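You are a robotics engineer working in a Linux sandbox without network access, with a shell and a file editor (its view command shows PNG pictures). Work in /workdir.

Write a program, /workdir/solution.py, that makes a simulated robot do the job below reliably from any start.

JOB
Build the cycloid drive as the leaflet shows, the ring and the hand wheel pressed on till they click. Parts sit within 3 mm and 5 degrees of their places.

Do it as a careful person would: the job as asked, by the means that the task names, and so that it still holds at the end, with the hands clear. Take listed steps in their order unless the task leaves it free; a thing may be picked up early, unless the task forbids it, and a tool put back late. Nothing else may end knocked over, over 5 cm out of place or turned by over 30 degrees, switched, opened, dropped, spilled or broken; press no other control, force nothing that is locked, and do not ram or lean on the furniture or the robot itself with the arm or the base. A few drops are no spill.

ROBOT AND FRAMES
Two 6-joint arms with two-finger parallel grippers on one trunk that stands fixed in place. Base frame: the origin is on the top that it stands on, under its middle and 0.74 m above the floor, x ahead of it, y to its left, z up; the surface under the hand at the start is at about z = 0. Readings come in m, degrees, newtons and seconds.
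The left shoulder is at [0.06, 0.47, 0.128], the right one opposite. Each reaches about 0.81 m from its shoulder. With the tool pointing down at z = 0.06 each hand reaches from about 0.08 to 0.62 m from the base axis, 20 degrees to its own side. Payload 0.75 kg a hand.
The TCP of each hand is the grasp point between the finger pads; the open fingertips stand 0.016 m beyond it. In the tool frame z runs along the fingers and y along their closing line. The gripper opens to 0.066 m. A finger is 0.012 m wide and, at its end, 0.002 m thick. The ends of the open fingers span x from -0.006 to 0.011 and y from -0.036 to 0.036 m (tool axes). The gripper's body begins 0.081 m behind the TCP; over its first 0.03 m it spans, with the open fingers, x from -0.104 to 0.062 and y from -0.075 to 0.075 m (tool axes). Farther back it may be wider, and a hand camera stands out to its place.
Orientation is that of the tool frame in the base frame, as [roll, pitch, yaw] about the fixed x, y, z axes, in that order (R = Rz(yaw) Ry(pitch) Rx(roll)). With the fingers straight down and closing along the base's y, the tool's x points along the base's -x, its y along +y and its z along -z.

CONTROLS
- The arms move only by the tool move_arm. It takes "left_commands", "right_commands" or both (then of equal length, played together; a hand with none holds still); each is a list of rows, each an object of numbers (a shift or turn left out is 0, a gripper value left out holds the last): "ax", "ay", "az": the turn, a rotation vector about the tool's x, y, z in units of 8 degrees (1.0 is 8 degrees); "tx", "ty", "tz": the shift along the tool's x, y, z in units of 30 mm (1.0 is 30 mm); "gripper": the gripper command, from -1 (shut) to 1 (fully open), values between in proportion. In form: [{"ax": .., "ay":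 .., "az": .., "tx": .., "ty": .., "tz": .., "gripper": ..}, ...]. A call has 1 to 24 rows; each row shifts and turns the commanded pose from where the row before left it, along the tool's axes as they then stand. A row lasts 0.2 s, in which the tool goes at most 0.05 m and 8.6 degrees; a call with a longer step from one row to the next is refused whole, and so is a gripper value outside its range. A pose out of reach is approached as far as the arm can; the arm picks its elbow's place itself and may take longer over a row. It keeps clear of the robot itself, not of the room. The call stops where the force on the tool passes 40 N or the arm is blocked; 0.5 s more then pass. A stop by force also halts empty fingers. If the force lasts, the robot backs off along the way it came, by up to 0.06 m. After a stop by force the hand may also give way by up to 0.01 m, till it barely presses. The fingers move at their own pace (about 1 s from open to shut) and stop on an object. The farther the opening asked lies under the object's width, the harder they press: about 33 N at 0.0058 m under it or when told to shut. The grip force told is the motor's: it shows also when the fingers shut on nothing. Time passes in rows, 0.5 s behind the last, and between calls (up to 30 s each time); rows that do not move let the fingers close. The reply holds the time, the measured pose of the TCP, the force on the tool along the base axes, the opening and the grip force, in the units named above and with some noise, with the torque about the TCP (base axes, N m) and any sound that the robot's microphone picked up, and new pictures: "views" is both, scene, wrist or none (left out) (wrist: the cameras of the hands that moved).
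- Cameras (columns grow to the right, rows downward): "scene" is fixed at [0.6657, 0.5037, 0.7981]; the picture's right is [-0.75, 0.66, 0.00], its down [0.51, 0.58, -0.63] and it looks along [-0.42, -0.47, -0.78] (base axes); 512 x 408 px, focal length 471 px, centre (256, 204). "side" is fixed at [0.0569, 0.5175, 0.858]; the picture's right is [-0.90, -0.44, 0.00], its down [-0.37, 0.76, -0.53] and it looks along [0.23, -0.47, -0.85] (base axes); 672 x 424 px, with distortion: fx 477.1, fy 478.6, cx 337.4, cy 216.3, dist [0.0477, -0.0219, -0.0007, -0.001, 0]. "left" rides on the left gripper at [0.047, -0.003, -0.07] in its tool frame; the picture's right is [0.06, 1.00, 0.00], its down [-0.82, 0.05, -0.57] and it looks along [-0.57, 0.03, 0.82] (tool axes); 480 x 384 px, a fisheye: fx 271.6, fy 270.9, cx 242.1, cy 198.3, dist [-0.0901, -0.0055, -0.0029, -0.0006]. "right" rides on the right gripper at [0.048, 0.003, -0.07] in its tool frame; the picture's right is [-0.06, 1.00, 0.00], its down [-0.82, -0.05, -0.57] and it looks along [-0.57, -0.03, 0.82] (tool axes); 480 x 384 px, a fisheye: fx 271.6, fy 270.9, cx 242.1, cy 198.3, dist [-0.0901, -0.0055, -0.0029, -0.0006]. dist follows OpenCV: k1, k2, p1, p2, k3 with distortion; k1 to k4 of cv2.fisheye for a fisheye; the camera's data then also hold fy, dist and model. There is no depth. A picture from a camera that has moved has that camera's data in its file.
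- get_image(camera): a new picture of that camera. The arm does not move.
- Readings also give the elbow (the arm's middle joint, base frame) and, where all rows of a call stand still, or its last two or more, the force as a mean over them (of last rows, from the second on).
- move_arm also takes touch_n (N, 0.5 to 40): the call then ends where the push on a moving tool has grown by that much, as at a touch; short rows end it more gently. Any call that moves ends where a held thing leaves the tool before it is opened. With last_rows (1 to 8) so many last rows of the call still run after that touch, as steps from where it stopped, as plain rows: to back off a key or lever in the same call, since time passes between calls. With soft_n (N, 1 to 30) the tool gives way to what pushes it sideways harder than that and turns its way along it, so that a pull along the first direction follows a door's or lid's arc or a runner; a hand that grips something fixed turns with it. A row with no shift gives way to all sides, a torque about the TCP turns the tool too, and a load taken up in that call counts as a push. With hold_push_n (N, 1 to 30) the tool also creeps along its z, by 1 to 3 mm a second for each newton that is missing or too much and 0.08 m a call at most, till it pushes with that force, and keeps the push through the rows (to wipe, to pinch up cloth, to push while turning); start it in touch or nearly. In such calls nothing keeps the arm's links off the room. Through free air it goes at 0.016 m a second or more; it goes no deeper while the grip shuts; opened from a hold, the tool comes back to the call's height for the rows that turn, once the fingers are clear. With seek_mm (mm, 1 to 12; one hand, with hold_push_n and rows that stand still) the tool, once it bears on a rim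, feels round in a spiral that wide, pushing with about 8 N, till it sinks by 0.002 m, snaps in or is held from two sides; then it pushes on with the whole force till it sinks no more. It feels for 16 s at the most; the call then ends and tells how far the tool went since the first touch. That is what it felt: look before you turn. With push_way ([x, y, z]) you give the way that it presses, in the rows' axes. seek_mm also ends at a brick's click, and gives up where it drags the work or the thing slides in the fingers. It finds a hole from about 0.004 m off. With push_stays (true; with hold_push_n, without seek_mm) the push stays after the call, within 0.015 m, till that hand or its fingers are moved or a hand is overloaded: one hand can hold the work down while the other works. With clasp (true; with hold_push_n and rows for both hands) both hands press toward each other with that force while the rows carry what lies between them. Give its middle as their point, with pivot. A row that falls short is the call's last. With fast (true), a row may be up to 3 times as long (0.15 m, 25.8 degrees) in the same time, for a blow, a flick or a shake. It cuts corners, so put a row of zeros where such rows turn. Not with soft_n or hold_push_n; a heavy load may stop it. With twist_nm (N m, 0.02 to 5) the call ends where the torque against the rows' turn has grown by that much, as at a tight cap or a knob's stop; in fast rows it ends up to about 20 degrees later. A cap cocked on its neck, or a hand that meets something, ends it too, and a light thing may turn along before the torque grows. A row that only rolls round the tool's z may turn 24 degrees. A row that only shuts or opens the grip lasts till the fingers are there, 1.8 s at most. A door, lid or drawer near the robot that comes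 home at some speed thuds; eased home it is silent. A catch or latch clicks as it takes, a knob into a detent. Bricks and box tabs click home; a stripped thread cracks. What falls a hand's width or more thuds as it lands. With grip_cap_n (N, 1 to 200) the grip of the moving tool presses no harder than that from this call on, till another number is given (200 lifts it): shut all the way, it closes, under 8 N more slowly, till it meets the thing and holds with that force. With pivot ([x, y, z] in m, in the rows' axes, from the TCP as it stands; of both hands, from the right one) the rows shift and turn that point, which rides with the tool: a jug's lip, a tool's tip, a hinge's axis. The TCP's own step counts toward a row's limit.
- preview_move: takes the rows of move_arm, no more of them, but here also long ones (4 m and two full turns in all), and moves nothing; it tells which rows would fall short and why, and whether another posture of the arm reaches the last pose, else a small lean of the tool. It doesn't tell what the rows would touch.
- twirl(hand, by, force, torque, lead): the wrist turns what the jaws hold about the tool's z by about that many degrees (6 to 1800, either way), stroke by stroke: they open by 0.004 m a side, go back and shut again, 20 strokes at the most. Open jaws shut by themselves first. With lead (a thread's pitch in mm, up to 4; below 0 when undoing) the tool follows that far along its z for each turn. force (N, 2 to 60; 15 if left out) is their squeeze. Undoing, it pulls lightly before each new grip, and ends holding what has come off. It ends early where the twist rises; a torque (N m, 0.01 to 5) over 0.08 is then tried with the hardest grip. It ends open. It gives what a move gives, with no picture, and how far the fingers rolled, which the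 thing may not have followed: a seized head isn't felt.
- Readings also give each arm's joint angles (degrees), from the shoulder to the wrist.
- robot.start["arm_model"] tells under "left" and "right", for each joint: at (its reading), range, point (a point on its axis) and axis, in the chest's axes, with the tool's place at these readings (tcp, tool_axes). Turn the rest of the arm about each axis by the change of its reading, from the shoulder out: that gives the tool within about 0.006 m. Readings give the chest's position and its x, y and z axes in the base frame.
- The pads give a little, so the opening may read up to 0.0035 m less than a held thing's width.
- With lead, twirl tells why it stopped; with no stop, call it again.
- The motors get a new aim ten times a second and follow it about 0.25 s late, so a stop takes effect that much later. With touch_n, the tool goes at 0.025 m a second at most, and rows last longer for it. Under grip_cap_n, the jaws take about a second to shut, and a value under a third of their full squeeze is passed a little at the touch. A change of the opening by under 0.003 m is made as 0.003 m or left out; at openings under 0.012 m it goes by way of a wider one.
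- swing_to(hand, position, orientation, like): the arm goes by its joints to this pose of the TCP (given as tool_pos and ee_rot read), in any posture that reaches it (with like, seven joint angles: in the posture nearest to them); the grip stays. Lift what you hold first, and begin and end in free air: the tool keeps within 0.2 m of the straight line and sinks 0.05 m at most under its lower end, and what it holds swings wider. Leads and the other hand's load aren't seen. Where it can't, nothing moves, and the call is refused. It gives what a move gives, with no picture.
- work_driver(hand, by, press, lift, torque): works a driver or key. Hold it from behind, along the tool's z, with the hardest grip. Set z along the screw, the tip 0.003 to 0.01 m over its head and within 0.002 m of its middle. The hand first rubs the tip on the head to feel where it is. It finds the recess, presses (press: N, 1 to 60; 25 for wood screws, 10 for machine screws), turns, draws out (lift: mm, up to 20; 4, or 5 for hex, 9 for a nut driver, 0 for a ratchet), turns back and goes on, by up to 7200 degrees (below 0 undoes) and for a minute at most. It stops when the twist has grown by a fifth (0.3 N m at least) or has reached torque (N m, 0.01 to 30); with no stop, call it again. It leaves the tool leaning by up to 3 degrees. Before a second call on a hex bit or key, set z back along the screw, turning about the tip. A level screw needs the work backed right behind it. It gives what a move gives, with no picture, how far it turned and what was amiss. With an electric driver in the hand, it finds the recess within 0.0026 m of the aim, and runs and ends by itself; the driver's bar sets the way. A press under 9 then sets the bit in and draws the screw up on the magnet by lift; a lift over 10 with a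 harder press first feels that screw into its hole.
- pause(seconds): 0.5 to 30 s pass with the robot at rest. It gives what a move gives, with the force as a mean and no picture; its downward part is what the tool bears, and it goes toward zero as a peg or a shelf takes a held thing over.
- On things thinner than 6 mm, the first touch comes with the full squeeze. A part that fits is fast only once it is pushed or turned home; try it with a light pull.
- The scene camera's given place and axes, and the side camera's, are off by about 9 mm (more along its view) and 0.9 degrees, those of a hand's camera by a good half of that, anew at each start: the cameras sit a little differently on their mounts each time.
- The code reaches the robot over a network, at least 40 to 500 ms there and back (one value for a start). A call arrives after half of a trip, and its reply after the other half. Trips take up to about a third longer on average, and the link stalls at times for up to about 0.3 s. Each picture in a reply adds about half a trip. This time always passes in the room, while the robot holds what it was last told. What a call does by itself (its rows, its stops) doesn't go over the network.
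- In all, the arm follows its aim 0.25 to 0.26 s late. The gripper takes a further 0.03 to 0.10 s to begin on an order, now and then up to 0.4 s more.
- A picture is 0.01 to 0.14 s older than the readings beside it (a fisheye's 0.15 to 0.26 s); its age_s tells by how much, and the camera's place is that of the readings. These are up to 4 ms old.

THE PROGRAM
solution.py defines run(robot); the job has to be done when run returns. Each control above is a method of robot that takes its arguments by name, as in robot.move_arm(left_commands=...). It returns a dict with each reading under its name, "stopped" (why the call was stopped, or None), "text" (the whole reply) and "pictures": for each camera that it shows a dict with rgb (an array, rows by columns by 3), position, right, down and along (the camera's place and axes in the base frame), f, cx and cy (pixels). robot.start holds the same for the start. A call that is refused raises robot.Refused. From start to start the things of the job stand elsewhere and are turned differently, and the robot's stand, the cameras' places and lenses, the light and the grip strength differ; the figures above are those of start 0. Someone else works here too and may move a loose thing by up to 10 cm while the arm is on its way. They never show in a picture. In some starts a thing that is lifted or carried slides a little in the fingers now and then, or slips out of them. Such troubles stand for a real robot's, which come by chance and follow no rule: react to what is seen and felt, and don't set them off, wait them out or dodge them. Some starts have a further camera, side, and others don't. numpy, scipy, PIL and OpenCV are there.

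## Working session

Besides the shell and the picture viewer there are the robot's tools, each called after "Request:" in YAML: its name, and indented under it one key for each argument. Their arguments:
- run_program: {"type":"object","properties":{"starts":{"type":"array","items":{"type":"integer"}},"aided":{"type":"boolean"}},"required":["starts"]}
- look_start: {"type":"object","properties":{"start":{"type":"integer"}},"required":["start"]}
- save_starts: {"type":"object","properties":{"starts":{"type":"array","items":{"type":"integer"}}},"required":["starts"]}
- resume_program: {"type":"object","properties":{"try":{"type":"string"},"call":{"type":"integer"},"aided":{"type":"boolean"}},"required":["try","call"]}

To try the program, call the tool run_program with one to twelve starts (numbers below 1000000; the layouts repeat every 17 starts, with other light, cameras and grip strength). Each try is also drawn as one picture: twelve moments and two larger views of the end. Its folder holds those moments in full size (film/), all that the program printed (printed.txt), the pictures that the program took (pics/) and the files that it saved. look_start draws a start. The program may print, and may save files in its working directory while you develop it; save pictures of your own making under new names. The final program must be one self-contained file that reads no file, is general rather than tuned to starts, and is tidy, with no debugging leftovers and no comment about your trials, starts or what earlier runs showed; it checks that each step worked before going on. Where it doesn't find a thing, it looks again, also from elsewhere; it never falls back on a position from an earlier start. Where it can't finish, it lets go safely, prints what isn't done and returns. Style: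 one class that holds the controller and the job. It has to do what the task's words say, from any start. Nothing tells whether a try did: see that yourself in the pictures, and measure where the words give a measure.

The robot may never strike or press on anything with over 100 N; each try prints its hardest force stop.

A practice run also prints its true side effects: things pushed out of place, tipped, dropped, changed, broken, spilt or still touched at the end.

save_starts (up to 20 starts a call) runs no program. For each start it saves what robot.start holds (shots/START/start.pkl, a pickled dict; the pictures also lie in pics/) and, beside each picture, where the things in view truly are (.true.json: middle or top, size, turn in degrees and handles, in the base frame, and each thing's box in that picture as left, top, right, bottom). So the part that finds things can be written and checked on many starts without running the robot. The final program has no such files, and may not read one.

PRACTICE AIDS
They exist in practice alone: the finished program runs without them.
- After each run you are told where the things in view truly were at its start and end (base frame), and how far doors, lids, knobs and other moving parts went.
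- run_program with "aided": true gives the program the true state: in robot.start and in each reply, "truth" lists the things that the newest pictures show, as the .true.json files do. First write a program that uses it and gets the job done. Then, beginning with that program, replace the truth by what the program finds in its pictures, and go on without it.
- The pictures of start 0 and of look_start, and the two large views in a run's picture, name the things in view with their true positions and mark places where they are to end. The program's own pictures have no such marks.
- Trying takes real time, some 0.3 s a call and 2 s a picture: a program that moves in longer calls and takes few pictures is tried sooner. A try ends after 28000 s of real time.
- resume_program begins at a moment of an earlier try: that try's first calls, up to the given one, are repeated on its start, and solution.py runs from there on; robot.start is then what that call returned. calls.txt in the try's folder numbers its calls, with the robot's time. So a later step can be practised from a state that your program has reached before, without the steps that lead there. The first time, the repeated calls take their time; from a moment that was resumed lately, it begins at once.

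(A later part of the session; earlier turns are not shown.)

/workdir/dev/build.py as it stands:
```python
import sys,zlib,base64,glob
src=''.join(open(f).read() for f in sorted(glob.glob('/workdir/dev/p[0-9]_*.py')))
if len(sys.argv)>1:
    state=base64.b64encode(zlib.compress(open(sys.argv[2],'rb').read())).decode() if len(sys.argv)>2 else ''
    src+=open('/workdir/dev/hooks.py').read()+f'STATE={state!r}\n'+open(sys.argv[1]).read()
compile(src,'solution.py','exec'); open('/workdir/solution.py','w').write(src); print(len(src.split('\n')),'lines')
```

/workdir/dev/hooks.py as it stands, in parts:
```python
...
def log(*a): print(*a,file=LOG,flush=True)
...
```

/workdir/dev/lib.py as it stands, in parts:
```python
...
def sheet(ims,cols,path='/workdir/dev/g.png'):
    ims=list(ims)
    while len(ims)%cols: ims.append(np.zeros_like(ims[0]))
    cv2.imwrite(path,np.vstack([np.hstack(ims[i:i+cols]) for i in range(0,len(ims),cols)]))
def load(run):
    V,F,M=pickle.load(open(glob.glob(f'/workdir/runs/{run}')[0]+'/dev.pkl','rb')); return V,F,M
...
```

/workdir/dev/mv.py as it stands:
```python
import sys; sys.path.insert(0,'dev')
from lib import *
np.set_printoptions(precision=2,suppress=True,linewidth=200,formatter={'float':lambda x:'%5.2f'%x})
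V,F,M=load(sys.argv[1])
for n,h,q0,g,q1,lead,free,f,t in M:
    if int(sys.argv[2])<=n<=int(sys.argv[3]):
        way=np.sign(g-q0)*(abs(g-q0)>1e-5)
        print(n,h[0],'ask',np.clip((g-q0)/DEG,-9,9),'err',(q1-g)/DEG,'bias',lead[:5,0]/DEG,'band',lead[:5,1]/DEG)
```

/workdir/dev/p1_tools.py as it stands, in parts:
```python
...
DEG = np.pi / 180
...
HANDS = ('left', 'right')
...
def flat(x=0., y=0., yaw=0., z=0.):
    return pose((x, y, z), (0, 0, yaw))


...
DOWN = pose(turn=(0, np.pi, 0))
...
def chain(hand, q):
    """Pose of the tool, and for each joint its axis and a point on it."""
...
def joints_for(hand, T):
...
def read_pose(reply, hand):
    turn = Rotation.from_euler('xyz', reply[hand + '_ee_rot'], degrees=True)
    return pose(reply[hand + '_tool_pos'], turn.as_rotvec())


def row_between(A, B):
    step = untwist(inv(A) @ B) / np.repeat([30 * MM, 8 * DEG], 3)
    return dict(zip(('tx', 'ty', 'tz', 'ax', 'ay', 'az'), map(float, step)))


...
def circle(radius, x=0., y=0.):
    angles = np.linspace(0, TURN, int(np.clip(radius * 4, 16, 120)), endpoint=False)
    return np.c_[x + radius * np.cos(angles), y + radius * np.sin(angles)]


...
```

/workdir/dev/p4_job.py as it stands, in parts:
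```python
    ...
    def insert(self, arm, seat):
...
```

```bash
cd /workdir; grep -n "" runs/010_start1/log.txt | sed -n '/\[35[7-9]/,$p' | cut -c1-190 | grep -v "fit#.*acc base" | head -150
```

```text
241:[357 677s] DONE roller TRUE [306. -54.  10.] yaw 148.0 tilt 0
242:[357 677s] CHECKPOINT
243:[357 677s] NO PLAN roller
244:[357 677s] PLAN cam right 0.5 [ 360.2 -242.3    0. ] yaw 155.7 tilt 0.0 lean 0 seat 0
245:[359 682s]   fit#111 acc cam v98 0.66/91 d [ -0.11   1.56  -0.63  -0.08  -0.37 -27.62] [ 361.  -241.9   -0.6] yaw 166.0 tilt 0.4 TRUE [ 355. -241.    0.] yaw 163.0 tilt 0
246:[360 684s]   settle True 1 [ 0.23 -0.48  0.3 ] [-0.21 -0.34  0.59]
247:[361 685s]   fit#112 acc cam v99 0.64/91 d [-0.24 -0.19 -0.32  0.05 -0.15  0.06] [ 361.5 -241.8   -0.3] yaw 165.3 tilt 0.2 TRUE [ 355. -241.    0.] yaw 163.0 tilt 0
248:[364 690s]   settle True 2 [-0.09 -0.33  0.59] [-0.37  0.12 -0.23]
249:[368 696s]   settle False 4 [-0.34  0.84  0.46] [-0.3  -0.45 -0.28]
250:[369 698s]   fit#113 acc cam v100 0.64/90 d [ 0.12 -0.08 -0.3   0.   -0.13 -0.78] [ 361.3 -241.8   -0.3] yaw 164.5 tilt 0.1 TRUE [ 355. -241.    0.] yaw 163.0 tilt 0
251:[371 700s]   fit#114 held cam v101 0.85/47 d [-0.03  0.22 -0.    0.91  0.08  0.3 ] [ 361.  -240.9   -0.2] yaw 164.9 tilt 0.9 TRUE [ 355. -240.    0.] yaw 164.0 tilt 0
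252:[373 703s]   fit#115 held cam v102 0.85/48 d [-0.06 -0.01 -0.03  0.27  0.22  0.21] [ 362.6 -240.3   45.8] yaw 165.2 tilt 1.0 TRUE [ 356. -239.   46.] yaw 164.0 tilt 0
253:[373 703s] gap 0.0108 33.3
254:[375 709s]   fit#116 held cam v103 0.85/48 d [-0.12 -0.08  0.06 -0.38  0.37 -0.44] [280.2 -18.9  49.9] yaw 50.7 tilt 1.3 TRUE [282. -15.  49.] yaw 49.0 tilt 2
256:[379 715s]   settle True 4 [ 0.7  -0.41 -0.25] [ 0.   -0.02 -0.23]
257:[380 716s]   fit#118 held cam v104 0.94/47 d [-0.07 -0.01  0.08 -0.31 -0.05 -0.31] [278.6 -19.9  38. ] yaw 50.7 tilt 0.3 TRUE [280. -16.  38.] yaw 50.0 tilt 1
259:[387 727s]   settle False 7 [0.12 0.49 1.84] [-0.   -0.18  0.17]
260:[388 728s]   fit#120 held cam v105 0.87/47 d [-0.03  0.04  0.06  0.09 -0.07 -0.25] [278.2 -18.6  34.7] yaw 51.1 tilt 0.4 TRUE [280. -15.  34.] yaw 50.0 tilt 1
262:[395 739s]   settle False 7 [-0.45 -0.35  1.12] [-0.19  0.07  0.08]
263:[396 741s]     lower aim 28.1 [ 0.2  0.7 20.9] yaw 0.0 tilt 0.1 z 30.9 [0.3, 0.0, -0.1]
264:[397 742s]     lower aim 26.0 [ 0.5  0.5 20.6] yaw -0.2 tilt 0.2 z 30.6 [-0.3, -1.2, 3.6]
265:[397 742s] STUCK at gate 0.03
266:[400 746s]   fit#122 held cam v107 0.94/47 d [-0.06 -0.02  0.07 -0.05  0.13 -0.3 ] [278.5 -19.2  48.8] yaw 51.0 tilt 0.3 TRUE [280. -15.  48.] yaw 50.0 tilt 0
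268:[401 748s]   settle True 1 [0.12 0.67 0.42] [ 0.19 -0.07 -0.16]
269:[402 749s]   fit#124 held cam v108 0.91/47 d [-0.02 -0.01  0.04 -0.02 -0.06 -0.38] [278.2 -18.5  39.5] yaw 50.7 tilt 0.5 TRUE [280. -15.  39.] yaw 51.0 tilt 1
271:[408 758s]   settle True 6 [ 0.17  0.11 -0.21] [ 0.04 -0.17 -0.19]
272:[409 759s]   fit#126 held cam v109 0.87/47 d [-0.08  0.03  0.02  0.07  0.08 -0.26] [277.9 -19.3  32.8] yaw 50.9 tilt 0.3 TRUE [280. -16.  32.] yaw 51.0 tilt 1
274:[413 766s]   settle True 4 [0.05 0.15 0.65] [ 0.32 -0.17  0.03]
275:[414 767s]     lower aim 27.6 [-0.4 -0.1 19. ] yaw 0.1 tilt 0.1 z 29.0 [1.5, 1.7, 0.4]
276:[415 769s]     lower aim 26.0 [-0.4 -0.1 16.6] yaw 0.0 tilt 0.2 z 26.6 [0.7, -0.6, -1.0]
277:[416 770s]     lower aim 20.6 [-0.4  0.  12.5] yaw 0.0 tilt 0.1 z 22.5 [-1.0, -2.4, -1.8]
278:[417 772s]     lower aim 16.5 [-0.1 -0.   6. ] yaw -0.0 tilt 0.1 z 16.0 [1.5, 2.3, 0.5]
279:[418 774s]     lower aim 10.0 [0.  0.1 1.5] yaw 0.0 tilt 0.2 z 11.5 [0.2, 0.3, -0.7]
280:[419 775s]     lower aim 8.0 [0.4 0.1 1.3] yaw 0.1 tilt 0.2 z 11.3 [-0.3, -1.6, 1.6]
281:[420 776s]   fit#128 held cam v110 0.81/48 d [-0.18 -0.06  0.07 -0.03  0.16 -0.21] [278.2 -18.8  10.9] yaw 51.2 tilt 0.3 TRUE [280. -15.  10.] yaw 51.0 tilt 0
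284:[424 782s] DONE cam TRUE [280. -15.  10.] yaw 51.0 tilt 0
285:[424 782s] CHECKPOINT
286:[424 782s] PLAN bearing right 0.8 [114.2  62.6   0. ] yaw -0.0 tilt 0.0 lean 0 seat 0
287:[426 788s]   fit#131 acc bearing v112 1.00/104 d [-0.36 -0.04  0.43 -0.04 -0.03  0.  ] [114.   61.9   0.4] yaw 135.0 tilt 0.0 TRUE [115.  64.   0.] yaw -158.0 tilt 0
288:[427 790s]   settle True 1 [-0.17  0.53  0.62] [ 0.11 -0.17 -0.  ]
289:[428 791s]   fit#132 acc bearing v113 1.00/104 d [ 0.01 -0.13  0.24 -0.05 -0.02 -3.35] [114.1  62.    0.2] yaw 131.7 tilt 0.1 TRUE [115.  64.   0.] yaw -158.0 tilt 0
290:[430 794s]   settle True 1 [-0.08 -0.15  0.9 ] [ 0.09 -0.24 -0.12]
291:[432 797s]   settle True 2 [-0.29 -0.08 -0.73] [-0.14 -0.15  0.18]
292:[433 798s]   fit#133 acc bearing v114 0.97/104 d [-0.14  0.08  0.04 -0.04 -0.03 -1.24] [114.1  61.8   0. ] yaw 130.5 tilt 0.1 TRUE [115.  64.   0.] yaw -158.0 tilt 0
293:[435 800s]   fit#134 held bearing v115 1.00/104 d [-0.06 -0.22  0.21 -0.84 -0.25 -0.  ] [114.3  61.9   0.4] yaw 130.5 tilt 0.9 TRUE [115.  64.   0.] yaw -159.0 tilt 0
294:[437 804s]   fit#135 held bearing v116 1.00/104 d [ 0.03 -0.01  0.01 -0.19 -0.14 -0.  ] [114.3  61.8  41.9] yaw 130.3 tilt 0.8 TRUE [115.  64.  41.] yaw -159.0 tilt 0
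295:[437 804s] gap 0.0306 32.9
296:[439 810s]   fit#136 held bearing v117 1.00/104 d [ 0.07  0.11 -0.01  0.17 -0.02  0.  ] [279.  -15.9  70.1] yaw 51.5 tilt 0.7 TRUE [279. -15.  70.] yaw 123.0 tilt 1
298:[440 811s]   settle True 1 [ 0.13  0.2  -0.76] [ 0.26  0.26 -0.27]
299:[441 812s]   fit#138 held bearing v118 1.00/104 d [-0.01  0.02 -0.01  0.1   0.08  0.  ] [278.6 -18.1  59. ] yaw 51.1 tilt 0.6 TRUE [278. -17.  58.] yaw 122.0 tilt 1
301:[448 823s]   settle False 7 [-0.76 -0.97  0.08] [0.09 0.48 0.08]
302:[449 824s]   fit#140 held bearing v119 1.00/104 d [ 0.    0.01  0.01  0.01 -0.07  0.  ] [278.1 -18.8  55.1] yaw 51.5 tilt 0.6 TRUE [278. -18.  55.] yaw 123.0 tilt 1
304:[452 829s]   settle True 3 [ 0.04 -0.12  0.19] [ 0.13  0.33 -0.04]
305:[453 831s]     lower aim 49.2 [-2.   0.7 40.4] yaw -0.1 tilt 0.4 z 50.4 [-0.9, -0.4, -0.3]
306:[454 832s]     lower aim 48.0 [-2.3 -0.  38.7] yaw -0.1 tilt 0.3 z 48.7 [-1.0, -1.8, -1.3]
307:[455 833s]   fit#142 held bearing v120 1.00/104 d [ 0.   -0.    0.01  0.01 -0.01  0.  ] [279.1 -17.4  48.5] yaw 51.3 tilt 0.4 TRUE [279. -17.  48.] yaw 123.0 tilt 1
309:[462 844s]   settle False 7 [ 0.24  0.36 -0.21] [ 0.15 -0.07  0.13]
310:[463 845s]   fit#144 held bearing v121 0.80/104 d [-0.08 -0.12 -0.28 -0.12 -0.04  0.  ] [280.4 -15.9  21.9] yaw 51.5 tilt 0.0 TRUE [280. -15.  22.] yaw 123.0 tilt 1
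312:[470 856s]   settle False 7 [-0.29 -0.06  0.11] [-0.03  0.05  0.  ]
313:[471 858s]     lower aim 17.1 [ 0.5 -0.6  6.7] yaw 0.1 tilt 0.2 z 16.7 [1.8, 2.9, 0.2]
314:[472 860s]     lower aim 10.7 [-0.5  0.3  0.2] yaw -0.1 tilt 0.1 z 10.2 [-1.0, -0.7, -1.3]
315:[473 861s]     lower aim 8.0 [ 0.5  0.2 -0.8] yaw 0.1 tilt 0.2 z 9.2 [-1.0, -0.8, -1.6]
316:[474 862s]   fit#146 held bearing v122 0.81/104 d [ 0.   -0.08  0.05 -0.33  0.11  0.  ] [280.4 -15.3   9.7] yaw 51.5 tilt 0.4 TRUE [281. -15.  10.] yaw 123.0 tilt 0
319:[478 868s] DONE bearing TRUE [280. -15.  10.] yaw 123.0 tilt 0
320:[478 868s] CHECKPOINT
321:[478 868s] PLAN disc right 0.3 [ 225.8 -196.5    9. ] yaw 13.1 tilt 0.0 lean 0 seat 0
322:[480 873s]   fit#149 acc disc v124 0.91/531 d [ 0.69  0.3   0.08  0.08  0.16 -0.37] [ 226.2 -196.8    9.1] yaw -47.2 tilt 0.2 TRUE [ 224. -196.    9.] yaw -108.0 tilt 0
323:[482 877s]   settle True 2 [ 0.39 -0.02  0.1 ] [-0.23 -0.22  0.08]
324:[483 878s]   fit#150 acc disc v125 0.91/506 d [-0.17 -0.12  0.11 -0.07  0.16  0.04] [ 226.  -196.8    9.1] yaw -47.2 tilt 0.2 TRUE [ 224. -196.    9.] yaw -108.0 tilt 0
325:[486 883s]   settle True 2 [ 0.4   0.16 -0.14] [-0.09 -0.37 -0.08]
326:[488 886s]   settle True 2 [-0.11 -0.57 -0.43] [ 0.08 -0.48 -0.08]
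327:[489 887s]   fit#151 acc disc v126 0.91/443 d [ 0.17  0.21  0.27 -0.08  0.18  0.18] [ 226.3 -196.8    9.3] yaw -47.1 tilt 0.2 TRUE [ 224. -196.    9.] yaw -108.0 tilt 0
328:[491 890s]   fit#152 held disc v127 0.91/422 d [ 0.13  0.13  0.07 -0.29  0.37  0.13] [ 226.5 -196.9    9.4] yaw -46.9 tilt 0.6 TRUE [ 225. -196.    9.] yaw -107.0 tilt 0
329:[493 893s]   fit#153 held disc v128 0.84/421 d [-0.04  0.03 -0.13  0.3  -0.    0.11] [ 226.  -196.9   54.4] yaw -46.6 tilt 0.6 TRUE [ 224. -196.   54.] yaw -107.0 tilt 1
330:[493 893s] gap 0.0438 31.8
331:[495 898s]   fit#154 held disc v129 0.91/422 d [-0.15 -0.08  0.15 -0.57 -0.03 -0.06] [280.3 -16.5  61.2] yaw 51.2 tilt 1.0 TRUE [280. -16.  60.] yaw -9.0 tilt 1
333:[497 902s]   settle True 2 [ 0.75 -0.4   0.26] [-0.31 -0.   -0.24]
334:[498 903s]   fit#156 held disc v130 0.94/421 d [ 0.02 -0.02  0.04 -0.19  0.14 -0.02] [281.  -16.7  37.5] yaw 51.1 tilt 0.4 TRUE [281. -16.  36.] yaw -9.0 tilt 0
336:[505 914s]   settle False 7 [-0.79 -0.08 -1.65] [0.12 0.12 0.07]
337:[506 915s]   fit#158 held disc v131 0.92/420 d [-0.02 -0.04  0.03 -0.11  0.17  0.01] [279.5 -16.5  30.2] yaw 51.3 tilt 0.3 TRUE [279. -16.  29.] yaw -9.0 tilt 0
339:[513 926s]   settle False 7 [ 0.3   0.74 -0.31] [ 0.16 -0.41  0.08]
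340:[514 928s]     lower aim 24.7 [-0.2  0.1 16.5] yaw 0.0 tilt 0.2 z 26.5 [-2.2, -2.4, -0.7]
341:[515 929s]     lower aim 24.0 [ 1.2  0.6 16.3] yaw -0.1 tilt 0.4 z 26.3 [-0.5, 2.1, -0.5]
342:[515 929s] STUCK at gate 0.028
343:[518 933s]   fit#160 held disc v133 0.90/421 d [-0.   -0.02 -0.14 -0.   -0.12 -0.02] [282.  -17.3  67. ] yaw 51.2 tilt 0.1 TRUE [282. -17.  66.] yaw -9.0 tilt 0
345:[521 938s]   settle True 3 [0.66 0.19 0.29] [ 0.22 -0.08 -0.26]
346:[522 939s]   fit#162 held disc v134 0.94/419 d [-0.   -0.02  0.06 -0.18  0.16  0.01] [281.1 -16.4  37.6] yaw 51.1 tilt 0.1 TRUE [281. -16.  37.] yaw -9.0 tilt 0
348:[525 944s]   settle True 3 [ 0.21  0.01 -0.09] [ 0.04 -0.03 -0.03]
349:[526 945s]   fit#164 held disc v135 0.92/419 d [-0.01  0.   -0.01 -0.    0.07  0.02] [280.6 -16.3  31.6] yaw 51.2 tilt 0.1 TRUE [281. -16.  31.] yaw -9.0 tilt 0
351:[528 948s]   settle True 2 [0.11 0.02 0.31] [-0.07 -0.12 -0.12]
352:[529 949s]     lower aim 25.3 [ 0.1  0.7 14.3] yaw -0.0 tilt 0.1 z 24.3 [0.6, 1.9, -1.0]
353:[530 950s]   fit#166 held disc v136 0.91/419 d [ 0.   -0.02  0.02 -0.06 -0.05 -0.05] [279.9 -15.8  24.9] yaw 51.1 tilt 0.1 TRUE [280. -15.  24.] yaw -9.0 tilt 0
355:[532 954s]   settle True 2 [ 0.02  0.11 -0.11] [-0.4  -0.41 -0.13]
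356:[533 955s]   fit#168 held disc v137 0.90/419 d [-0.    0.01 -0.03  0.01  0.03  0.01] [280.6 -15.6  23.8] yaw 51.1 tilt 0.5 TRUE [280. -15.  23.] yaw -9.0 tilt 0
358:[536 960s]   settle True 3 [ 0.11 -0.04  0.45] [-0.33 -0.36  0.04]
359:[537 961s]     lower aim 17.4 [ 0.4 -0.3  8.1] yaw 0.2 tilt 0.5 z 18.1 [0.3, -0.3, -0.1]
360:[538 963s]     lower aim 16.0 [ 0.6 -0.2  5.1] yaw 0.1 tilt 0.5 z 15.1 [-1.1, -1.4, -2.2]
361:[539 965s]     lower aim 9.1 [ 1.   0.8 -0.4] yaw 0.1 tilt 0.2 z 9.6 [-1.4, -1.7, 3.5]
362:[540 966s]     lower aim 8.0 [ 0.9  0.8 -0.4] yaw 0.1 tilt 0.3 z 9.6 [-0.2, -0.6, 2.6]
363:[541 967s]   fit#170 held disc v138 0.79/419 d [-0.01 -0.    0.06  0.07  0.    0.05] [280.4 -14.9  10.4] yaw 51.3 tilt 0.1 TRUE [280. -15.  10.] yaw -9.0 tilt 0
366:[545 974s] DONE disc TRUE [279. -15.  10.] yaw -11.0 tilt 0
367:[545 974s] CHECKPOINT
368:[545 974s] PLAN flange right 0.0 [ -54.7 -299.     0. ] yaw 45.7 tilt 0.0 lean 0 seat 0
369:[548 982s]   fit#173 acc flange v140 0.91/161 d [-0.01  0.1   0.22 -0.09 -0.13 -0.6 ] [ -53.9 -298.     0.2] yaw 45.1 tilt 0.2 TRUE [ -51. -300.    0.] yaw 45.0 tilt 0
370:[550 986s]   settle True 2 [-0.8   0.39  0.32] [0.57 0.02 0.02]
371:[551 986s]   fit#174 acc flange v141 0.81/159 d [-0.39 -0.13  0.42  0.05  0.    0.  ] [ -54.1 -298.4    0.4] yaw 45.1 tilt 0.0 TRUE [ -51. -300.    0.] yaw 45.0 tilt 0
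372:[559 999s]   settle False 7 [0.45 0.07 0.49] [-0.45  0.54 -0.25]
373:[563 1005s]   settle False 4 [ 1.37 -0.96 -1.82] [-0.7   0.31 -0.01]
374:[564 1006s]   fit#175 acc flange v142 0.81/149 d [-0.1  -0.34  0.61  0.12  0.1   0.07] [ -53.8 -298.6    0.6] yaw 45.2 tilt 0.2 TRUE [ -51. -300.    0.] yaw 45.0 tilt 0
375:[566 1008s]   fit#176 held flange v143 0.78/140 d [0.15 0.11 0.47 0.2  0.13 0.2 ] [ -53.1 -298.8    1.1] yaw 45.4 tilt 0.5 TRUE [ -50. -300.    0.] yaw 45.0 tilt 0
376:[568 1012s]   fit#177 held flange v144 0.87/140 d [-0.08 -0.05  0.11 -0.05 -0.04  0.05] [ -54.8 -298.5   50.4] yaw 45.4 tilt 1.4 TRUE [ -52. -299.   49.] yaw 45.0 tilt 1
377:[568 1012s] gap 0.0246 33.5
378:[570 1017s]   fit#178 held flange v145 0.71/140 d [-0.13 -0.01 -0.07 -0.18 -0.36  0.07] [276.6 -15.5  63.9] yaw 51.6 tilt 1.1 TRUE [282. -19.  62.] yaw 51.0 tilt 1
380:[576 1027s]   settle True 6 [ 0.4  -0.9  -0.08] [-0.23 -0.38 -0.07]
381:[577 1028s]   fit#180 held flange v146 0.71/140 d [ 0.03 -0.06 -0.04 -0.15 -0.28 -0.  ] [278.8 -20.3  52.8] yaw 51.2 tilt 0.7 TRUE [284. -24.  52.] yaw 51.0 tilt 0
383:[584 1039s]   settle False 7 [-0.15 -1.48 -1.22] [ 0.01  0.35 -0.07]
384:[585 1040s]   fit#182 held flange v147 0.70/139 d [ 0.05  0.01 -0.17 -0.04  0.24  0.15] [278.  -20.6  45.8] yaw 51.4 tilt 0.3 TRUE [283. -24.  45.] yaw 51.0 tilt 1
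386:[592 1052s]   settle False 7 [ 0.22 -0.33  1.3 ] [-0.07  0.04 -0.24]
387:[593 1053s]     lower aim 42.3 [ 0.8  0.1 32.9] yaw 0.2 tilt 0.5 z 44.9 [0.4, 1.9, 0.6]
388:[594 1055s]     lower aim 40.0 [ 0.6 -0.  30.5] yaw 0.1 tilt 0.6 z 42.5 [-0.1, -1.0, -1.2]
389:[595 1056s]     lower aim 40.0 [ 0.1  0.  30.5] yaw -0.1 tilt 0.9 z 42.5 [-1.4, -2.7, -0.4]
390:[595 1056s] STUCK at gate 0.044
391:[598 1060s]   fit#184 held flange v149 0.71/141 d [-0.03 -0.03  0.1  -0.15 -0.24 -0.15] [278.2 -20.4  65.9] yaw 51.4 tilt 0.4 TRUE [283. -24.  65.] yaw 51.0 tilt 0
393:[600 1063s]   settle True 2 [-0.12 -0.66  0.49] [0.06 0.35 0.  ]
394:[601 1064s]   fit#186 held flange v150 0.73/141 d [-0.02  0.03  0.08  0.03  0.01  0.02] [277.7 -20.   54. ] yaw 51.4 tilt 0.4 TRUE [283. -23.  53.] yaw 51.0 tilt 1
396:[608 1075s]   settle False 7 [-0.01  1.37  1.13] [0.32 0.36 0.  ]
397:[609 1076s]   fit#188 held flange v151 0.72/141 d [ 0.05  0.05 -0.04  0.1  -0.02  0.14] [278.1 -18.2  48.5] yaw 51.5 tilt 0.7 TRUE [283. -22.  47.] yaw 51.0 tilt 1
399:[616 1087s]   settle False 7 [ 0.17  0.23 -0.28] [ 0.13  0.11 -0.04]
400:[617 1088s]     lower aim 40.7 [-0.8 -0.  28.7] yaw 0.1 tilt 0.3 z 40.7 [-0.1, -2.0, -0.3]
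401:[618 1089s]   fit#190 held flange v152 0.71/139 d [ 0.1  -0.04 -0.24  0.04  0.2   0.01] [277.4 -20.   41.1] yaw 51.5 tilt 0.4 TRUE [282. -24.  40.] yaw 51.0 tilt 1
403:[620 1093s]   settle True 2 [-0.06 -0.1  -0.29] [-0.07  0.41 -0.04]
404:[621 1094s]   fit#192 held flange v153 0.65/139 d [ 0.05 -0.01 -0.08  0.28 -0.21 -0.19] [277.9 -19.2  22.8] yaw 51.1 tilt 0.6 TRUE [283. -23.  22.] yaw 51.0 tilt 1
406:[621 1094s]   settle True 0 [ 0.04  0.19 -0.07] [ 0.19  0.42 -0.24]
407:[622 1096s]     lower aim 16.9 [-0.3 -0.2  3.4] yaw 0.1 tilt 0.5 z 15.4 [1.2, 3.0, 0.6]
408:[623 1097s]     lower aim 10.0 [-0.3  0.2 -0.2] yaw -0.1 tilt 0.8 z 11.8 [-0.4, -0.9, -0.8]
409:[624 1098s]     lower aim 10.0 [-0.3  0.8  0.7] yaw -0.1 tilt 0.2 z 12.7 [-0.7, 0.3, -0.7]
410:[625 1100s]   fit#194 held flange v154 0.58/139 d [ 0.14  0.02  0.25  0.15 -0.84 -0.19] [277.1 -18.9  13. ] yaw 51.1 tilt 1.4 TRUE [282. -23.  12.] yaw 51.0 tilt 0
413:[629 1106s] DONE flange TRUE [282. -23.  11.] yaw 51.0 tilt 0
414:[629 1106s] CHECKPOINT
```

```bash
cd /workdir; python dev/mv.py 010_start1 575 620 | cut -c1-175; sed -n '600,603p' runs/010_start1/calls.txt | cut -c1-300
```

```text
575 r ask [ 0.00  0.10 -0.54  0.08  0.38  0.14] err [-0.03 -0.10  0.50  0.14 -0.25  0.00] bias [-0.04 -0.77  0.44  0.02 -0.41] band [ 0.32  0.90  0.19  0.15  0.08]
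576 r ask [ 0.00  0.10 -0.50 -0.06  0.25 -0.05] err [-0.02 -0.09  0.18 -0.15 -0.04  0.08] bias [-0.04 -0.74  0.26 -0.03 -0.32] band [ 0.32  0.92  0.28  0.13  0.12]
578 r ask [ 0.00  0.55  0.00  0.32 -0.32 -0.16] err [-0.00 -0.57 -0.02 -0.02  0.06  0.09] bias [-0.04 -0.71  0.20  0.02 -0.31] band [ 0.32  0.93  0.30  0.11  0.12]
579 r ask [ 0.00  0.57  0.00  0.02 -0.03 -0.09] err [-0.11 -0.09 -0.03  0.09  0.09 -0.03] bias [-0.04 -0.49  0.20  0.03 -0.33] band [ 0.32  0.99  0.30  0.11  0.13]
580 r ask [ 0.00  0.09  0.25  0.15 -0.37 -0.13] err [-0.03 -0.06 -0.10  0.16  0.10  0.02] bias [-0.04 -0.46  0.20 -0.00 -0.36] band [ 0.32  1.00  0.30  0.10  0.14]
581 r ask [ 0.00  0.00  0.00 -0.08  0.06 -0.07] err [-0.08 -0.01 -0.03  0.07 -0.02 -0.00] bias [-0.04 -0.43  0.25 -0.05 -0.39] band [ 0.32  1.01  0.32  0.09  0.15]
582 r ask [ 0.00  0.07  0.00  0.09  0.03 -0.11] err [ 0.01 -0.03 -0.07 -0.09  0.19  0.14] bias [-0.04 -0.43  0.25 -0.08 -0.39] band [ 0.32  1.01  0.32  0.10  0.15]
583 r ask [ 0.00  0.03  0.00  0.08 -0.10 -0.13] err [-0.06 -0.02 -0.05  0.02  0.15  0.06] bias [-0.04 -0.42  0.25 -0.05 -0.45] band [ 0.32  1.01  0.32  0.11  0.13]
584 r ask [ 0.00  0.02  0.26  0.11 -0.41 -0.14] err [-0.01 -0.12  0.45 -0.10 -0.19  0.08] bias [-0.04 -0.42  0.25 -0.06 -0.49] band [ 0.32  1.01  0.32  0.11  0.15]
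586 r ask [ 0.28 -0.09 -0.10 -0.40 -0.14  0.42] err [ 0.01  0.01 -0.01 -0.11 -0.10 -0.06] bias [-0.04 -0.38  0.03 -0.02 -0.43] band [ 0.32  1.02  0.26  0.11  0.13]
587 r ask [ 0.00  0.00  0.00  0.08  0.11  0.07] err [-0.02  0.01 -0.07 -0.09 -0.05 -0.09] bias [-0.05 -0.38  0.04  0.01 -0.40] band [ 0.32  1.03  0.26  0.10  0.13]
588 r ask [ 0.00  0.00  0.00  0.13  0.13  0.06] err [ 0.00 -0.00 -0.01 -0.13 -0.12 -0.06] bias [-0.05 -0.38  0.04  0.04 -0.38] band [ 0.32  1.03  0.26  0.11  0.13]
589 r ask [ 0.00  0.00  0.00  0.13  0.13  0.06] err [-0.00 -0.06  0.06 -0.13 -0.14 -0.06] bias [-0.05 -0.38  0.04  0.08 -0.35] band [ 0.32  1.03  0.26  0.11  0.14]
590 r ask [ 0.00  0.00  0.00  0.13  0.08  0.06] err [ 0.01  0.01 -0.06 -0.13 -0.03 -0.05] bias [-0.05 -0.38  0.04  0.12 -0.31] band [ 0.32  1.03  0.26  0.12  0.15]
591 r ask [ 0.00  0.00  0.00  0.12  0.10  0.06] err [-0.03 -0.01 -0.00 -0.01  0.09  0.21] bias [-0.05 -0.38  0.04  0.15 -0.30] band [ 0.32  1.03  0.26  0.12  0.15]
592 r ask [ 0.00  0.00  0.00  0.08 -0.08 -0.25] err [-0.00  0.01 -0.10 -0.08  0.17  0.26] bias [-0.05 -0.38  0.04  0.16 -0.32] band [ 0.32  1.03  0.26  0.12  0.15]
593 r ask [ 0.00  0.27  0.70  0.09 -1.05 -0.27] err [-0.10 -0.30  0.01  0.20 -0.08 -0.38] bias [-0.05 -0.38  0.04  0.18 -0.38] band [ 0.32  1.03  0.26  0.12  0.17]
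594 r ask [ 0.00  0.42  0.24  0.02 -0.28  0.23] err [-0.10 -0.35  0.11  0.20 -0.15 -0.21] bias [-0.05 -0.38  0.04  0.18 -0.38] band [ 0.32  1.03  0.26  0.12  0.17]
595 r ask [ 0.00  0.35  0.00  0.03  0.01  0.06] err [-0.17 -0.28 -0.11  0.37  0.23 -0.18] bias [-0.05 -0.38  0.04  0.18 -0.38] band [ 0.32  1.03  0.26  0.12  0.17]
597 r ask [ 0.42 -0.93 -2.93 -0.92  4.04  0.56] err [-0.17 -0.25  0.53  0.14 -0.35 -0.35] bias [-0.05 -0.38  0.04  0.18 -0.38] band [ 0.32  1.03  0.26  0.12  0.17]
599 r ask [ 0.00  0.96  0.83  0.21 -1.48 -0.03] err [-0.11 -0.31 -0.31  0.21  0.31 -0.14] bias [ 0.08 -0.21 -0.34  0.09 -0.15] band [ 0.33  0.99  0.32  0.13  0.19]
600 r ask [ 0.00  0.31  0.31  0.03 -0.31 -0.02] err [-0.06 -0.08  0.04  0.08  0.13 -0.07] bias [ 0.08 -0.04 -0.18 -0.02 -0.31] band [ 0.33  1.08  0.39  0.12  0.22]
602 r ask [ 0.00  0.36  0.65 -0.03 -1.09  0.02] err [ 0.02 -0.12  0.13  0.16 -0.15  0.16] bias [ 0.08 -0.01 -0.20 -0.05 -0.36] band [ 0.33  1.09  0.39  0.11  0.23]
603 r ask [ 0.00  0.00  0.00 -0.21  0.03 -0.13] err [-0.02 -0.01 -0.11 -0.22  0.23 -0.19] bias [ 0.08  0.04 -0.25 -0.12 -0.30] band [ 0.33  1.11  0.37  0.13  0.22]
604 r ask [ 0.00  0.00  0.00  0.25 -0.08  0.17] err [-0.01  0.04 -0.20 -0.24  0.10  0.22] bias [ 0.08  0.04 -0.25 -0.05 -0.39] band [ 0.33  1.11  0.37  0.12  0.19]
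605 r ask [ 0.00  0.08  0.00  0.26  0.11 -0.23] err [ 0.02  0.18 -0.17  0.16 -0.01  0.29] bias [ 0.08  0.04 -0.25  0.03 -0.42] band [ 0.33  1.11  0.37  0.14  0.20]
606 r ask [ 0.00  0.00  0.00 -0.21  0.17 -0.26] err [ 0.00 -0.04 -0.37  0.09 -0.03 -0.00] bias [ 0.08 -0.04 -0.25 -0.02 -0.42] band [ 0.33  1.09  0.37  0.13  0.20]
607 r ask [ 0.00 -0.13  0.72 -0.10 -0.36  0.01] err [-0.01  0.14 -0.27 -0.10 -0.19 -0.03] bias [ 0.08 -0.04 -0.25 -0.04 -0.41] band [ 0.33  1.09  0.37  0.14  0.20]
608 r ask [ 0.00  0.00  0.00  0.11  0.49  0.02] err [-0.02 -0.03 -0.13  0.19 -0.12 -0.06] bias [ 0.08 -0.11 -0.10 -0.01 -0.34] band [ 0.33  1.13  0.40  0.13  0.18]
610 r ask [ 0.00 -0.09  0.39 -0.05 -0.16  0.13] err [-0.04  0.07 -0.25  0.05 -0.17 -0.10] bias [ 0.08 -0.11 -0.10 -0.08 -0.30] band [ 0.33  1.13  0.40  0.12  0.19]
611 r ask [ 0.00  0.00  0.00  0.04  0.47  0.04] err [ 0.01  0.03  0.09 -0.04 -0.28 -0.11] bias [ 0.08 -0.14  0.02 -0.09 -0.24] band [ 0.33  1.14  0.42  0.12  0.18]
612 r ask [ 0.00  0.00  0.00  0.02  0.16  0.12] err [-0.02 -0.06  0.02 -0.01  0.17  0.08] bias [ 0.08 -0.14  0.02 -0.08 -0.14] band [ 0.33  1.14  0.42  0.12  0.20]
613 r ask [ 0.28 -0.05  0.15 -0.56 -0.35  0.30] err [-0.00  0.06 -0.02  0.06 -0.12  0.02] bias [ 0.08 -0.14  0.02 -0.08 -0.20] band [ 0.33  1.14  0.42  0.12  0.19]
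614 r ask [ 0.00  0.00  0.00 -0.05  0.12 -0.03] err [-0.09 -0.01 -0.02 -0.05  0.13 -0.13] bias [ 0.08 -0.17  0.03 -0.10 -0.15] band [ 0.33  1.15  0.43  0.13  0.18]
615 r ask [ 0.00  0.00  0.00  0.26 -0.10 -0.01] err [ 0.03  0.04 -0.39 -0.27  0.34  0.06] bias [ 0.08 -0.17  0.03 -0.08 -0.19] band [ 0.33  1.15  0.43  0.12  0.17]
616 r ask [ 0.00 -0.09  0.43  0.20 -0.37 -0.02] err [-0.01  0.01  0.03  0.01 -0.11  0.03] bias [ 0.08 -0.17  0.03  0.00 -0.30] band [ 0.33  1.15  0.43  0.14  0.20]
617 r ask [ 0.00  0.31  0.64  0.02 -0.88 -0.06] err [-0.03 -0.03  0.07  0.10  0.11 -0.16] bias [ 0.08 -0.17  0.01  0.00 -0.27] band [ 0.33  1.15  0.42  0.14  0.19]
619 r ask [ 0.00  0.91  1.94 -0.00 -3.22  0.10] err [ 0.03  0.26 -0.35 -0.02  0.43  0.09] bias [ 0.08 -0.17  0.01  0.00 -0.27] band [ 0.33  1.15  0.42  0.14  0.19]
620 r ask [ 0.00  0.00  0.00 -0.04 -0.06 -0.04] err [-0.02 -0.07  0.07  0.04 -0.04  0.01] bias [ 0.08 -0.33  0.24  0.02 -0.52] band [ 0.33  1.08  0.44  0.14  0.21]
600 1063.1 s move_arm
601 1064.0 s move_arm
602 1065.7 s move_arm
603 1067.3 s move_arm
```

```bash
cd /workdir; cat > dev/e3.py <<'EOF'
def experiment(d):
    rb=d.robot; rng=np.random.default_rng(1); out=[]
    BAND=np.array([0.25,1.1,0.5,0.13,0.18,0.13])*DEG
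    def euler(T): return [float(x) for x in Rotation.from_matrix(T[:3,:3]).as_euler('xyz',degrees=True)]
    for places in ({'left':(0.26,0.33,0.11),'right':(0.26,-0.01,0.11)},):
        cmd={};q0={};off={}
        for h in HANDS:
            T=flat(*places[h][:2],(0.6 if h=='right' else -1.2),places[h][2])@DOWN
            r=rb.swing_to(hand=h,position=[float(x) for x in T[:3,3]],orientation=euler(T))
            log(r['text']); cmd[h]=T; q0[h]=joints_for(h,T); off[h]=np.zeros(6)
        for i in range(260):
            rows={}; hold=int(rng.choice([0,2,2,2,5]))
            for h in HANDS:
                if i%10!=9 and i>0:
                    step=rng.choice([0,0.15,0.3,0.6,1.2,2.4],6)*BAND*np.where(rng.random(6)<0.5-0.45*np.tanh((off[h]/BAND/3)**3),1,-1)
                    if i>130: step=np.abs(step)*0.4*(1 if (i//13)%2 else -1)*1.0; step=np.where(abs(off[h]+step)>4*BAND,0,step)
                    off[h]=off[h]+step
                T=chain(h,q0[h]+off[h])[0]; rows[h+'_commands']=[row_between(cmd[h],T)]+[{'tx':0.}]*hold; cmd[h]=T
            r=rb.move_arm(**rows)
            out.append(dict(t=r['time_s'],hold=hold,**{h:(q0[h]+off[h],joints_for(h,read_pose(r,h)),np.array(r[h+'_joint angles']),r[h+'_force'],r[h+'_tool_pos'],r[h+'_ee_rot']) for h in HANDS}))
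    pickle.dump(out,open('steps.pkl','wb'))
EOF
python dev/build.py dev/e3.py
```

```text
1305 lines
```

Request:
run_program:
  starts: [1,6]
  aided: true

```text
start 1: the program ran to its end; ended at 366 s after 262 calls; force stops 0; side effects: none; picture: runs/011_start1/film.png
truly, at the start (base frame, m): drive base middle [0.278, -0.018, 0.018], turned 51.0 degrees; roller middle [0.109, -0.188, 0.009], turned 3.0 degrees; roller middle [0.347, 0.108, 0.009], turned -60.0 degrees; roller middle [0.081, -0.118, 0.009], turned -47.0 degrees; roller middle [0.257, 0.309, 0.009], turned -53.0 degrees; roller middle [0.122, 0.142, 0.009], turned -126.0 degrees; roller middle [0.04, 0.304, 0.009], turned 176.0 degrees; roller middle [-0.025, 0.327, 0.009], turned -63.0 degrees; eccentric cam middle [0.355, -0.241, 0.021], turned 163.0 degrees; cam bearing middle [0.115, 0.064, 0.005], turned -158.0 degrees; lobed disc middle [0.224, -0.196, 0.014], turned -108.0 degrees; output flange middle [-0.051, -0.3, 0.014], turned 45.0 degrees; pin ring middle [0.233, 0.194, 0.012], turned -86.0 degrees; hand wheel middle [0.147, -0.014, 0.009], turned 117.0 degrees; leaflet middle [0.488, -0.081, 0.133], turned -90.0 degrees; disc rest middle [0.224, -0.196, 0.005], turned -108.0 degrees
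truly, at the end (base frame, m): drive base middle [0.278, -0.018, 0.018], turned 51.0 degrees; roller middle [0.109, -0.188, 0.009], turned 3.0 degrees; roller middle [0.347, 0.108, 0.009], turned -60.0 degrees; roller middle [0.081, -0.118, 0.009], turned -47.0 degrees; roller middle [0.257, 0.309, 0.009], turned -53.0 degrees; roller middle [0.122, 0.142, 0.009], turned -126.0 degrees; roller middle [0.04, 0.304, 0.009], turned 176.0 degrees; roller middle [-0.025, 0.327, 0.009], turned -63.0 degrees; eccentric cam middle [0.355, -0.241, 0.021], turned 163.0 degrees; cam bearing middle [0.115, 0.064, 0.005], turned -158.0 degrees; lobed disc middle [0.224, -0.196, 0.014], turned -108.0 degrees; output flange middle [-0.051, -0.3, 0.014], turned 45.0 degrees; pin ring middle [0.233, 0.194, 0.012], turned -86.0 degrees; hand wheel middle [0.147, -0.014, 0.009], turned 117.0 degrees; ring rest middle [0.233, 0.194, 0.005], turned -86.0 degrees; disc rest middle [0.224, -0.196, 0.005], turned -108.0 degrees
calls 262 t 365.8 real 240 cpu 1

start 6: the program ran to its end; ended at 338 s after 262 calls; force stops 0; side effects: none; picture: runs/011_start6/film.png
truly, at the start (base frame, m): drive base middle [0.242, 0.017, 0.018], turned -170.0 degrees; roller middle [0.35, 0.308, 0.009], turned 133.0 degrees; roller middle [0.396, 0.268, 0.009], turned 162.0 degrees; roller middle [0.063, 0.1, 0.009], turned 73.0 degrees; roller middle [0.4, -0.051, 0.009], turned -110.0 degrees; roller middle [0.124, -0.067, 0.009], turned 73.0 degrees; roller middle [0.433, -0.119, 0.009], turned 22.0 degrees; roller middle [0.244, 0.135, 0.009], turned 73.0 degrees; eccentric cam middle [0.153, -0.365, 0.021], turned -102.0 degrees; cam bearing middle [0.351, -0.062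, 0.005], turned -59.0 degrees; lobed disc middle [0.21, -0.223, 0.014], turned -79.0 degrees; output flange middle [0.344, -0.373, 0.014], turned 48.0 degrees; pin ring middle [0.398, 0.138, 0.012], turned -93.0 degrees; hand wheel middle [0.229, -0.132, 0.009], turned -134.0 degrees; leaflet middle [0.574, -0.063, 0.133], turned -91.0 degrees; disc rest middle [0.21, -0.223, 0.005], turned -79.0 degrees
truly, at the end (base frame, m): drive base middle [0.242, 0.017, 0.018], turned -170.0 degrees; roller middle [0.35, 0.308, 0.009], turned 133.0 degrees; roller middle [0.396, 0.268, 0.009], turned 162.0 degrees; roller middle [0.063, 0.1, 0.009], turned 73.0 degrees; roller middle [0.4, -0.051, 0.009], turned -110.0 degrees; roller middle [0.124, -0.067, 0.009], turned 73.0 degrees; roller middle [0.433, -0.119, 0.009], turned 22.0 degrees; roller middle [0.244, 0.135, 0.009], turned 73.0 degrees; eccentric cam middle [0.153, -0.365, 0.021], turned -102.0 degrees; cam bearing middle [0.351, -0.062, 0.005], turned -59.0 degrees; lobed disc middle [0.21, -0.223, 0.014], turned -79.0 degrees; output flange middle [0.344, -0.373, 0.014], turned 48.0 degrees; pin ring middle [0.398, 0.138, 0.012], turned -93.0 degrees; hand wheel middle [0.229, -0.132, 0.009], turned -134.0 degrees; ring rest middle [0.398, 0.138, 0.005], turned -93.0 degrees; disc rest middle [0.21, -0.223, 0.005], turned -79.0 degrees
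calls 262 t 337.7 real 216 cpu 1
```

```bash
cd /workdir; head -12 runs/011_start1/log.txt | cut -c1-300; cat > dev/steps.py <<'EOF'
import sys; sys.path.insert(0,'dev')
from lib import *
W,H=520,330; ims=[]
for run,h in (('011_start1','right'),('011_start6','left')):
  o=pickle.load(open(f'runs/{run}/steps.pkl','rb'))
  c=np.array([e[h][0] for e in o])/DEG; q=np.array([e[h][1] for e in o])/DEG
  for j in range(6):
    if j in (5,): continue
    im=np.full((H,W,3),255,np.uint8); x=c[:,j]-c[0,j]; y=c[:,j]-q[:,j]
    sx=0.45*W/abs(x).max(); sy=0.45*H/abs(y).max()
    P=np.c_[W/2+x*sx,H/2-y*sy].astype(int)
    for k in np.arange(-3,3,0.1 if abs(y).max()<1 else 0.5): cv2.line(im,(0,int(H/2-k*sy)),(W,int(H/2-k*sy)),(200,200,200) if abs(k)>1e-6 else (0,0,0),1); cv2.putText(im,'%.1f'%k,(2,int(H/2-k*sy)),0,.35,(0,0,0))
    for i in range(1,len(P)):
        if i>130: cv2.line(im,tuple(P[i-1]),tuple(P[i]),(255,180,180),1)
        cv2.circle(im,tuple(P[i]),2,{0:(0,0,255),2:(0,150,0),5:(255,0,0)}[o[i]['hold']],-1)
    cv2.putText(im,f'{h} j{j} x range {abs(x).max():.1f}',(60,14),0,.5,(0,0,0)); ims.append(im)
sheet([ims[i] for i in (0,1,2,3,4,5,6,7,9)],3)
EOF
python dev/steps.py
```

```text
time_s: 1.8
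left_tool_pos: [0.2594, 0.3299, 0.1043]
left_ee_rot: [-179.1, -1.4, 111.5]
left_force: [2.2, -2.0, -0.1]
left_wrist_torque: [0.03, 0.05, 0.0]
left_finger_gap: 0.066
left_finger_force: 0.0
left_joint angles: [35.2, -15.2, 0.0, 130.7, -0.1, 66.2, -33.4]
left_elbow: [0.0421, 0.4821, 0.433]
right_tool_pos: [0.2892, -0.0196, 0.211]
right_ee_rot: [-179.2, -0.4, -179.9]
right_force: [1.6, 1.4, -0.1]
```

View /workdir/dev/g.png

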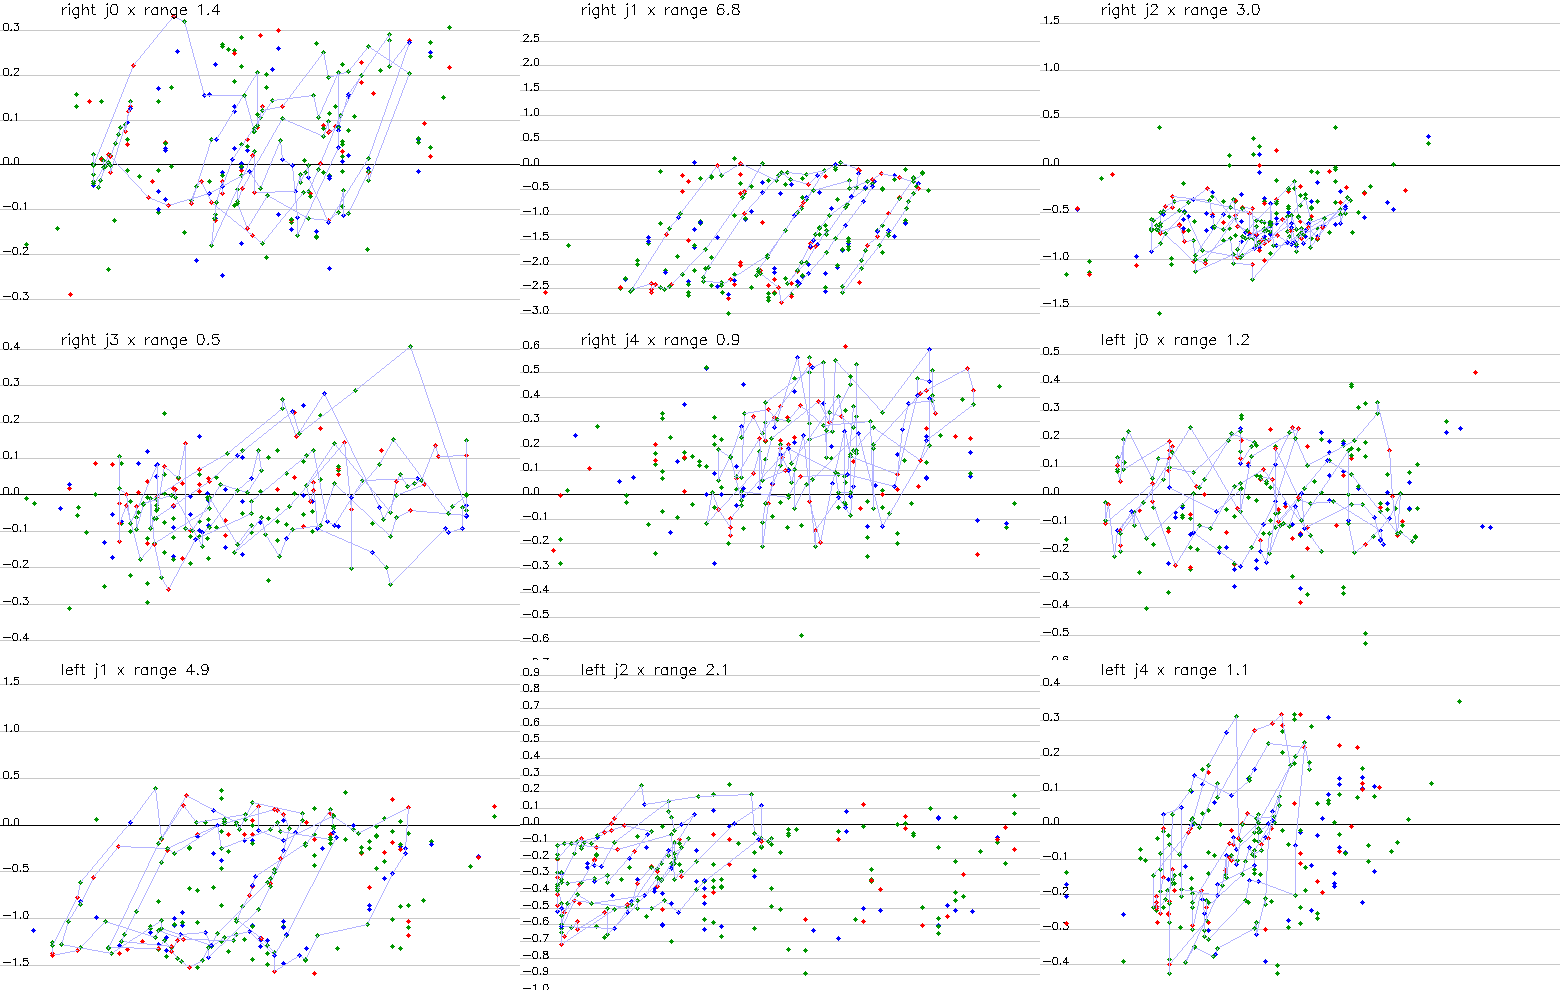

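```bash
cd /workdir; cat > dev/steps.py <<'EOF'
import sys; sys.path.insert(0,'dev')
from lib import *
W,H=1500,170; ims=[]
run,h='011_start1','right'
o=pickle.load(open(f'runs/{run}/steps.pkl','rb'))
c=np.array([e[h][0] for e in o])/DEG; q=np.array([e[h][1] for e in o])/DEG; ja=np.array([e[h][2] for e in o])[:,[0,1,3,4,5,6]]
print((ja-q).mean(0),(ja-q).std(0), np.array([e[h][2] for e in o])[:,2].std())
a,b=100,200
for j in range(6):
    im=np.full((H,W,3),255,np.uint8); m=np.mean(q[a:b,j]); off=np.mean((c-q)[a:b,j]); s=0.45*H/abs(c[a:b,j]-off-m).max()
    for k in np.arange(-5,5,0.1 if j not in(1,2) else 0.5): cv2.line(im,(0,int(H/2-k*s)),(W,int(H/2-k*s)),(225,225,225),1)
    for y,col in ((c[:,j]-off,(0,0,255)),(q[:,j],(0,0,0)),(ja[:,j]-(ja-q)[:,j].mean(),(0,180,0))):
        P=np.c_[(np.arange(a,b)-a)*W/(b-a),H/2-(y[a:b]-m)*s].astype(np.int32); cv2.polylines(im,[P],False,col,1,cv2.LINE_AA)
    cv2.putText(im,f'j{j}',(5,14),0,.5,(0,0,0)); cv2.line(im,(0,0),(W,0),(0,0,0)); ims.append(im)
sheet(ims,1)
EOF
python dev/steps.py
```

```text
[-0.004  0.017 -0.025  0.018  0.046 -0.052] [0.032 0.048 0.071 0.041 0.064 0.046] 0.0
```

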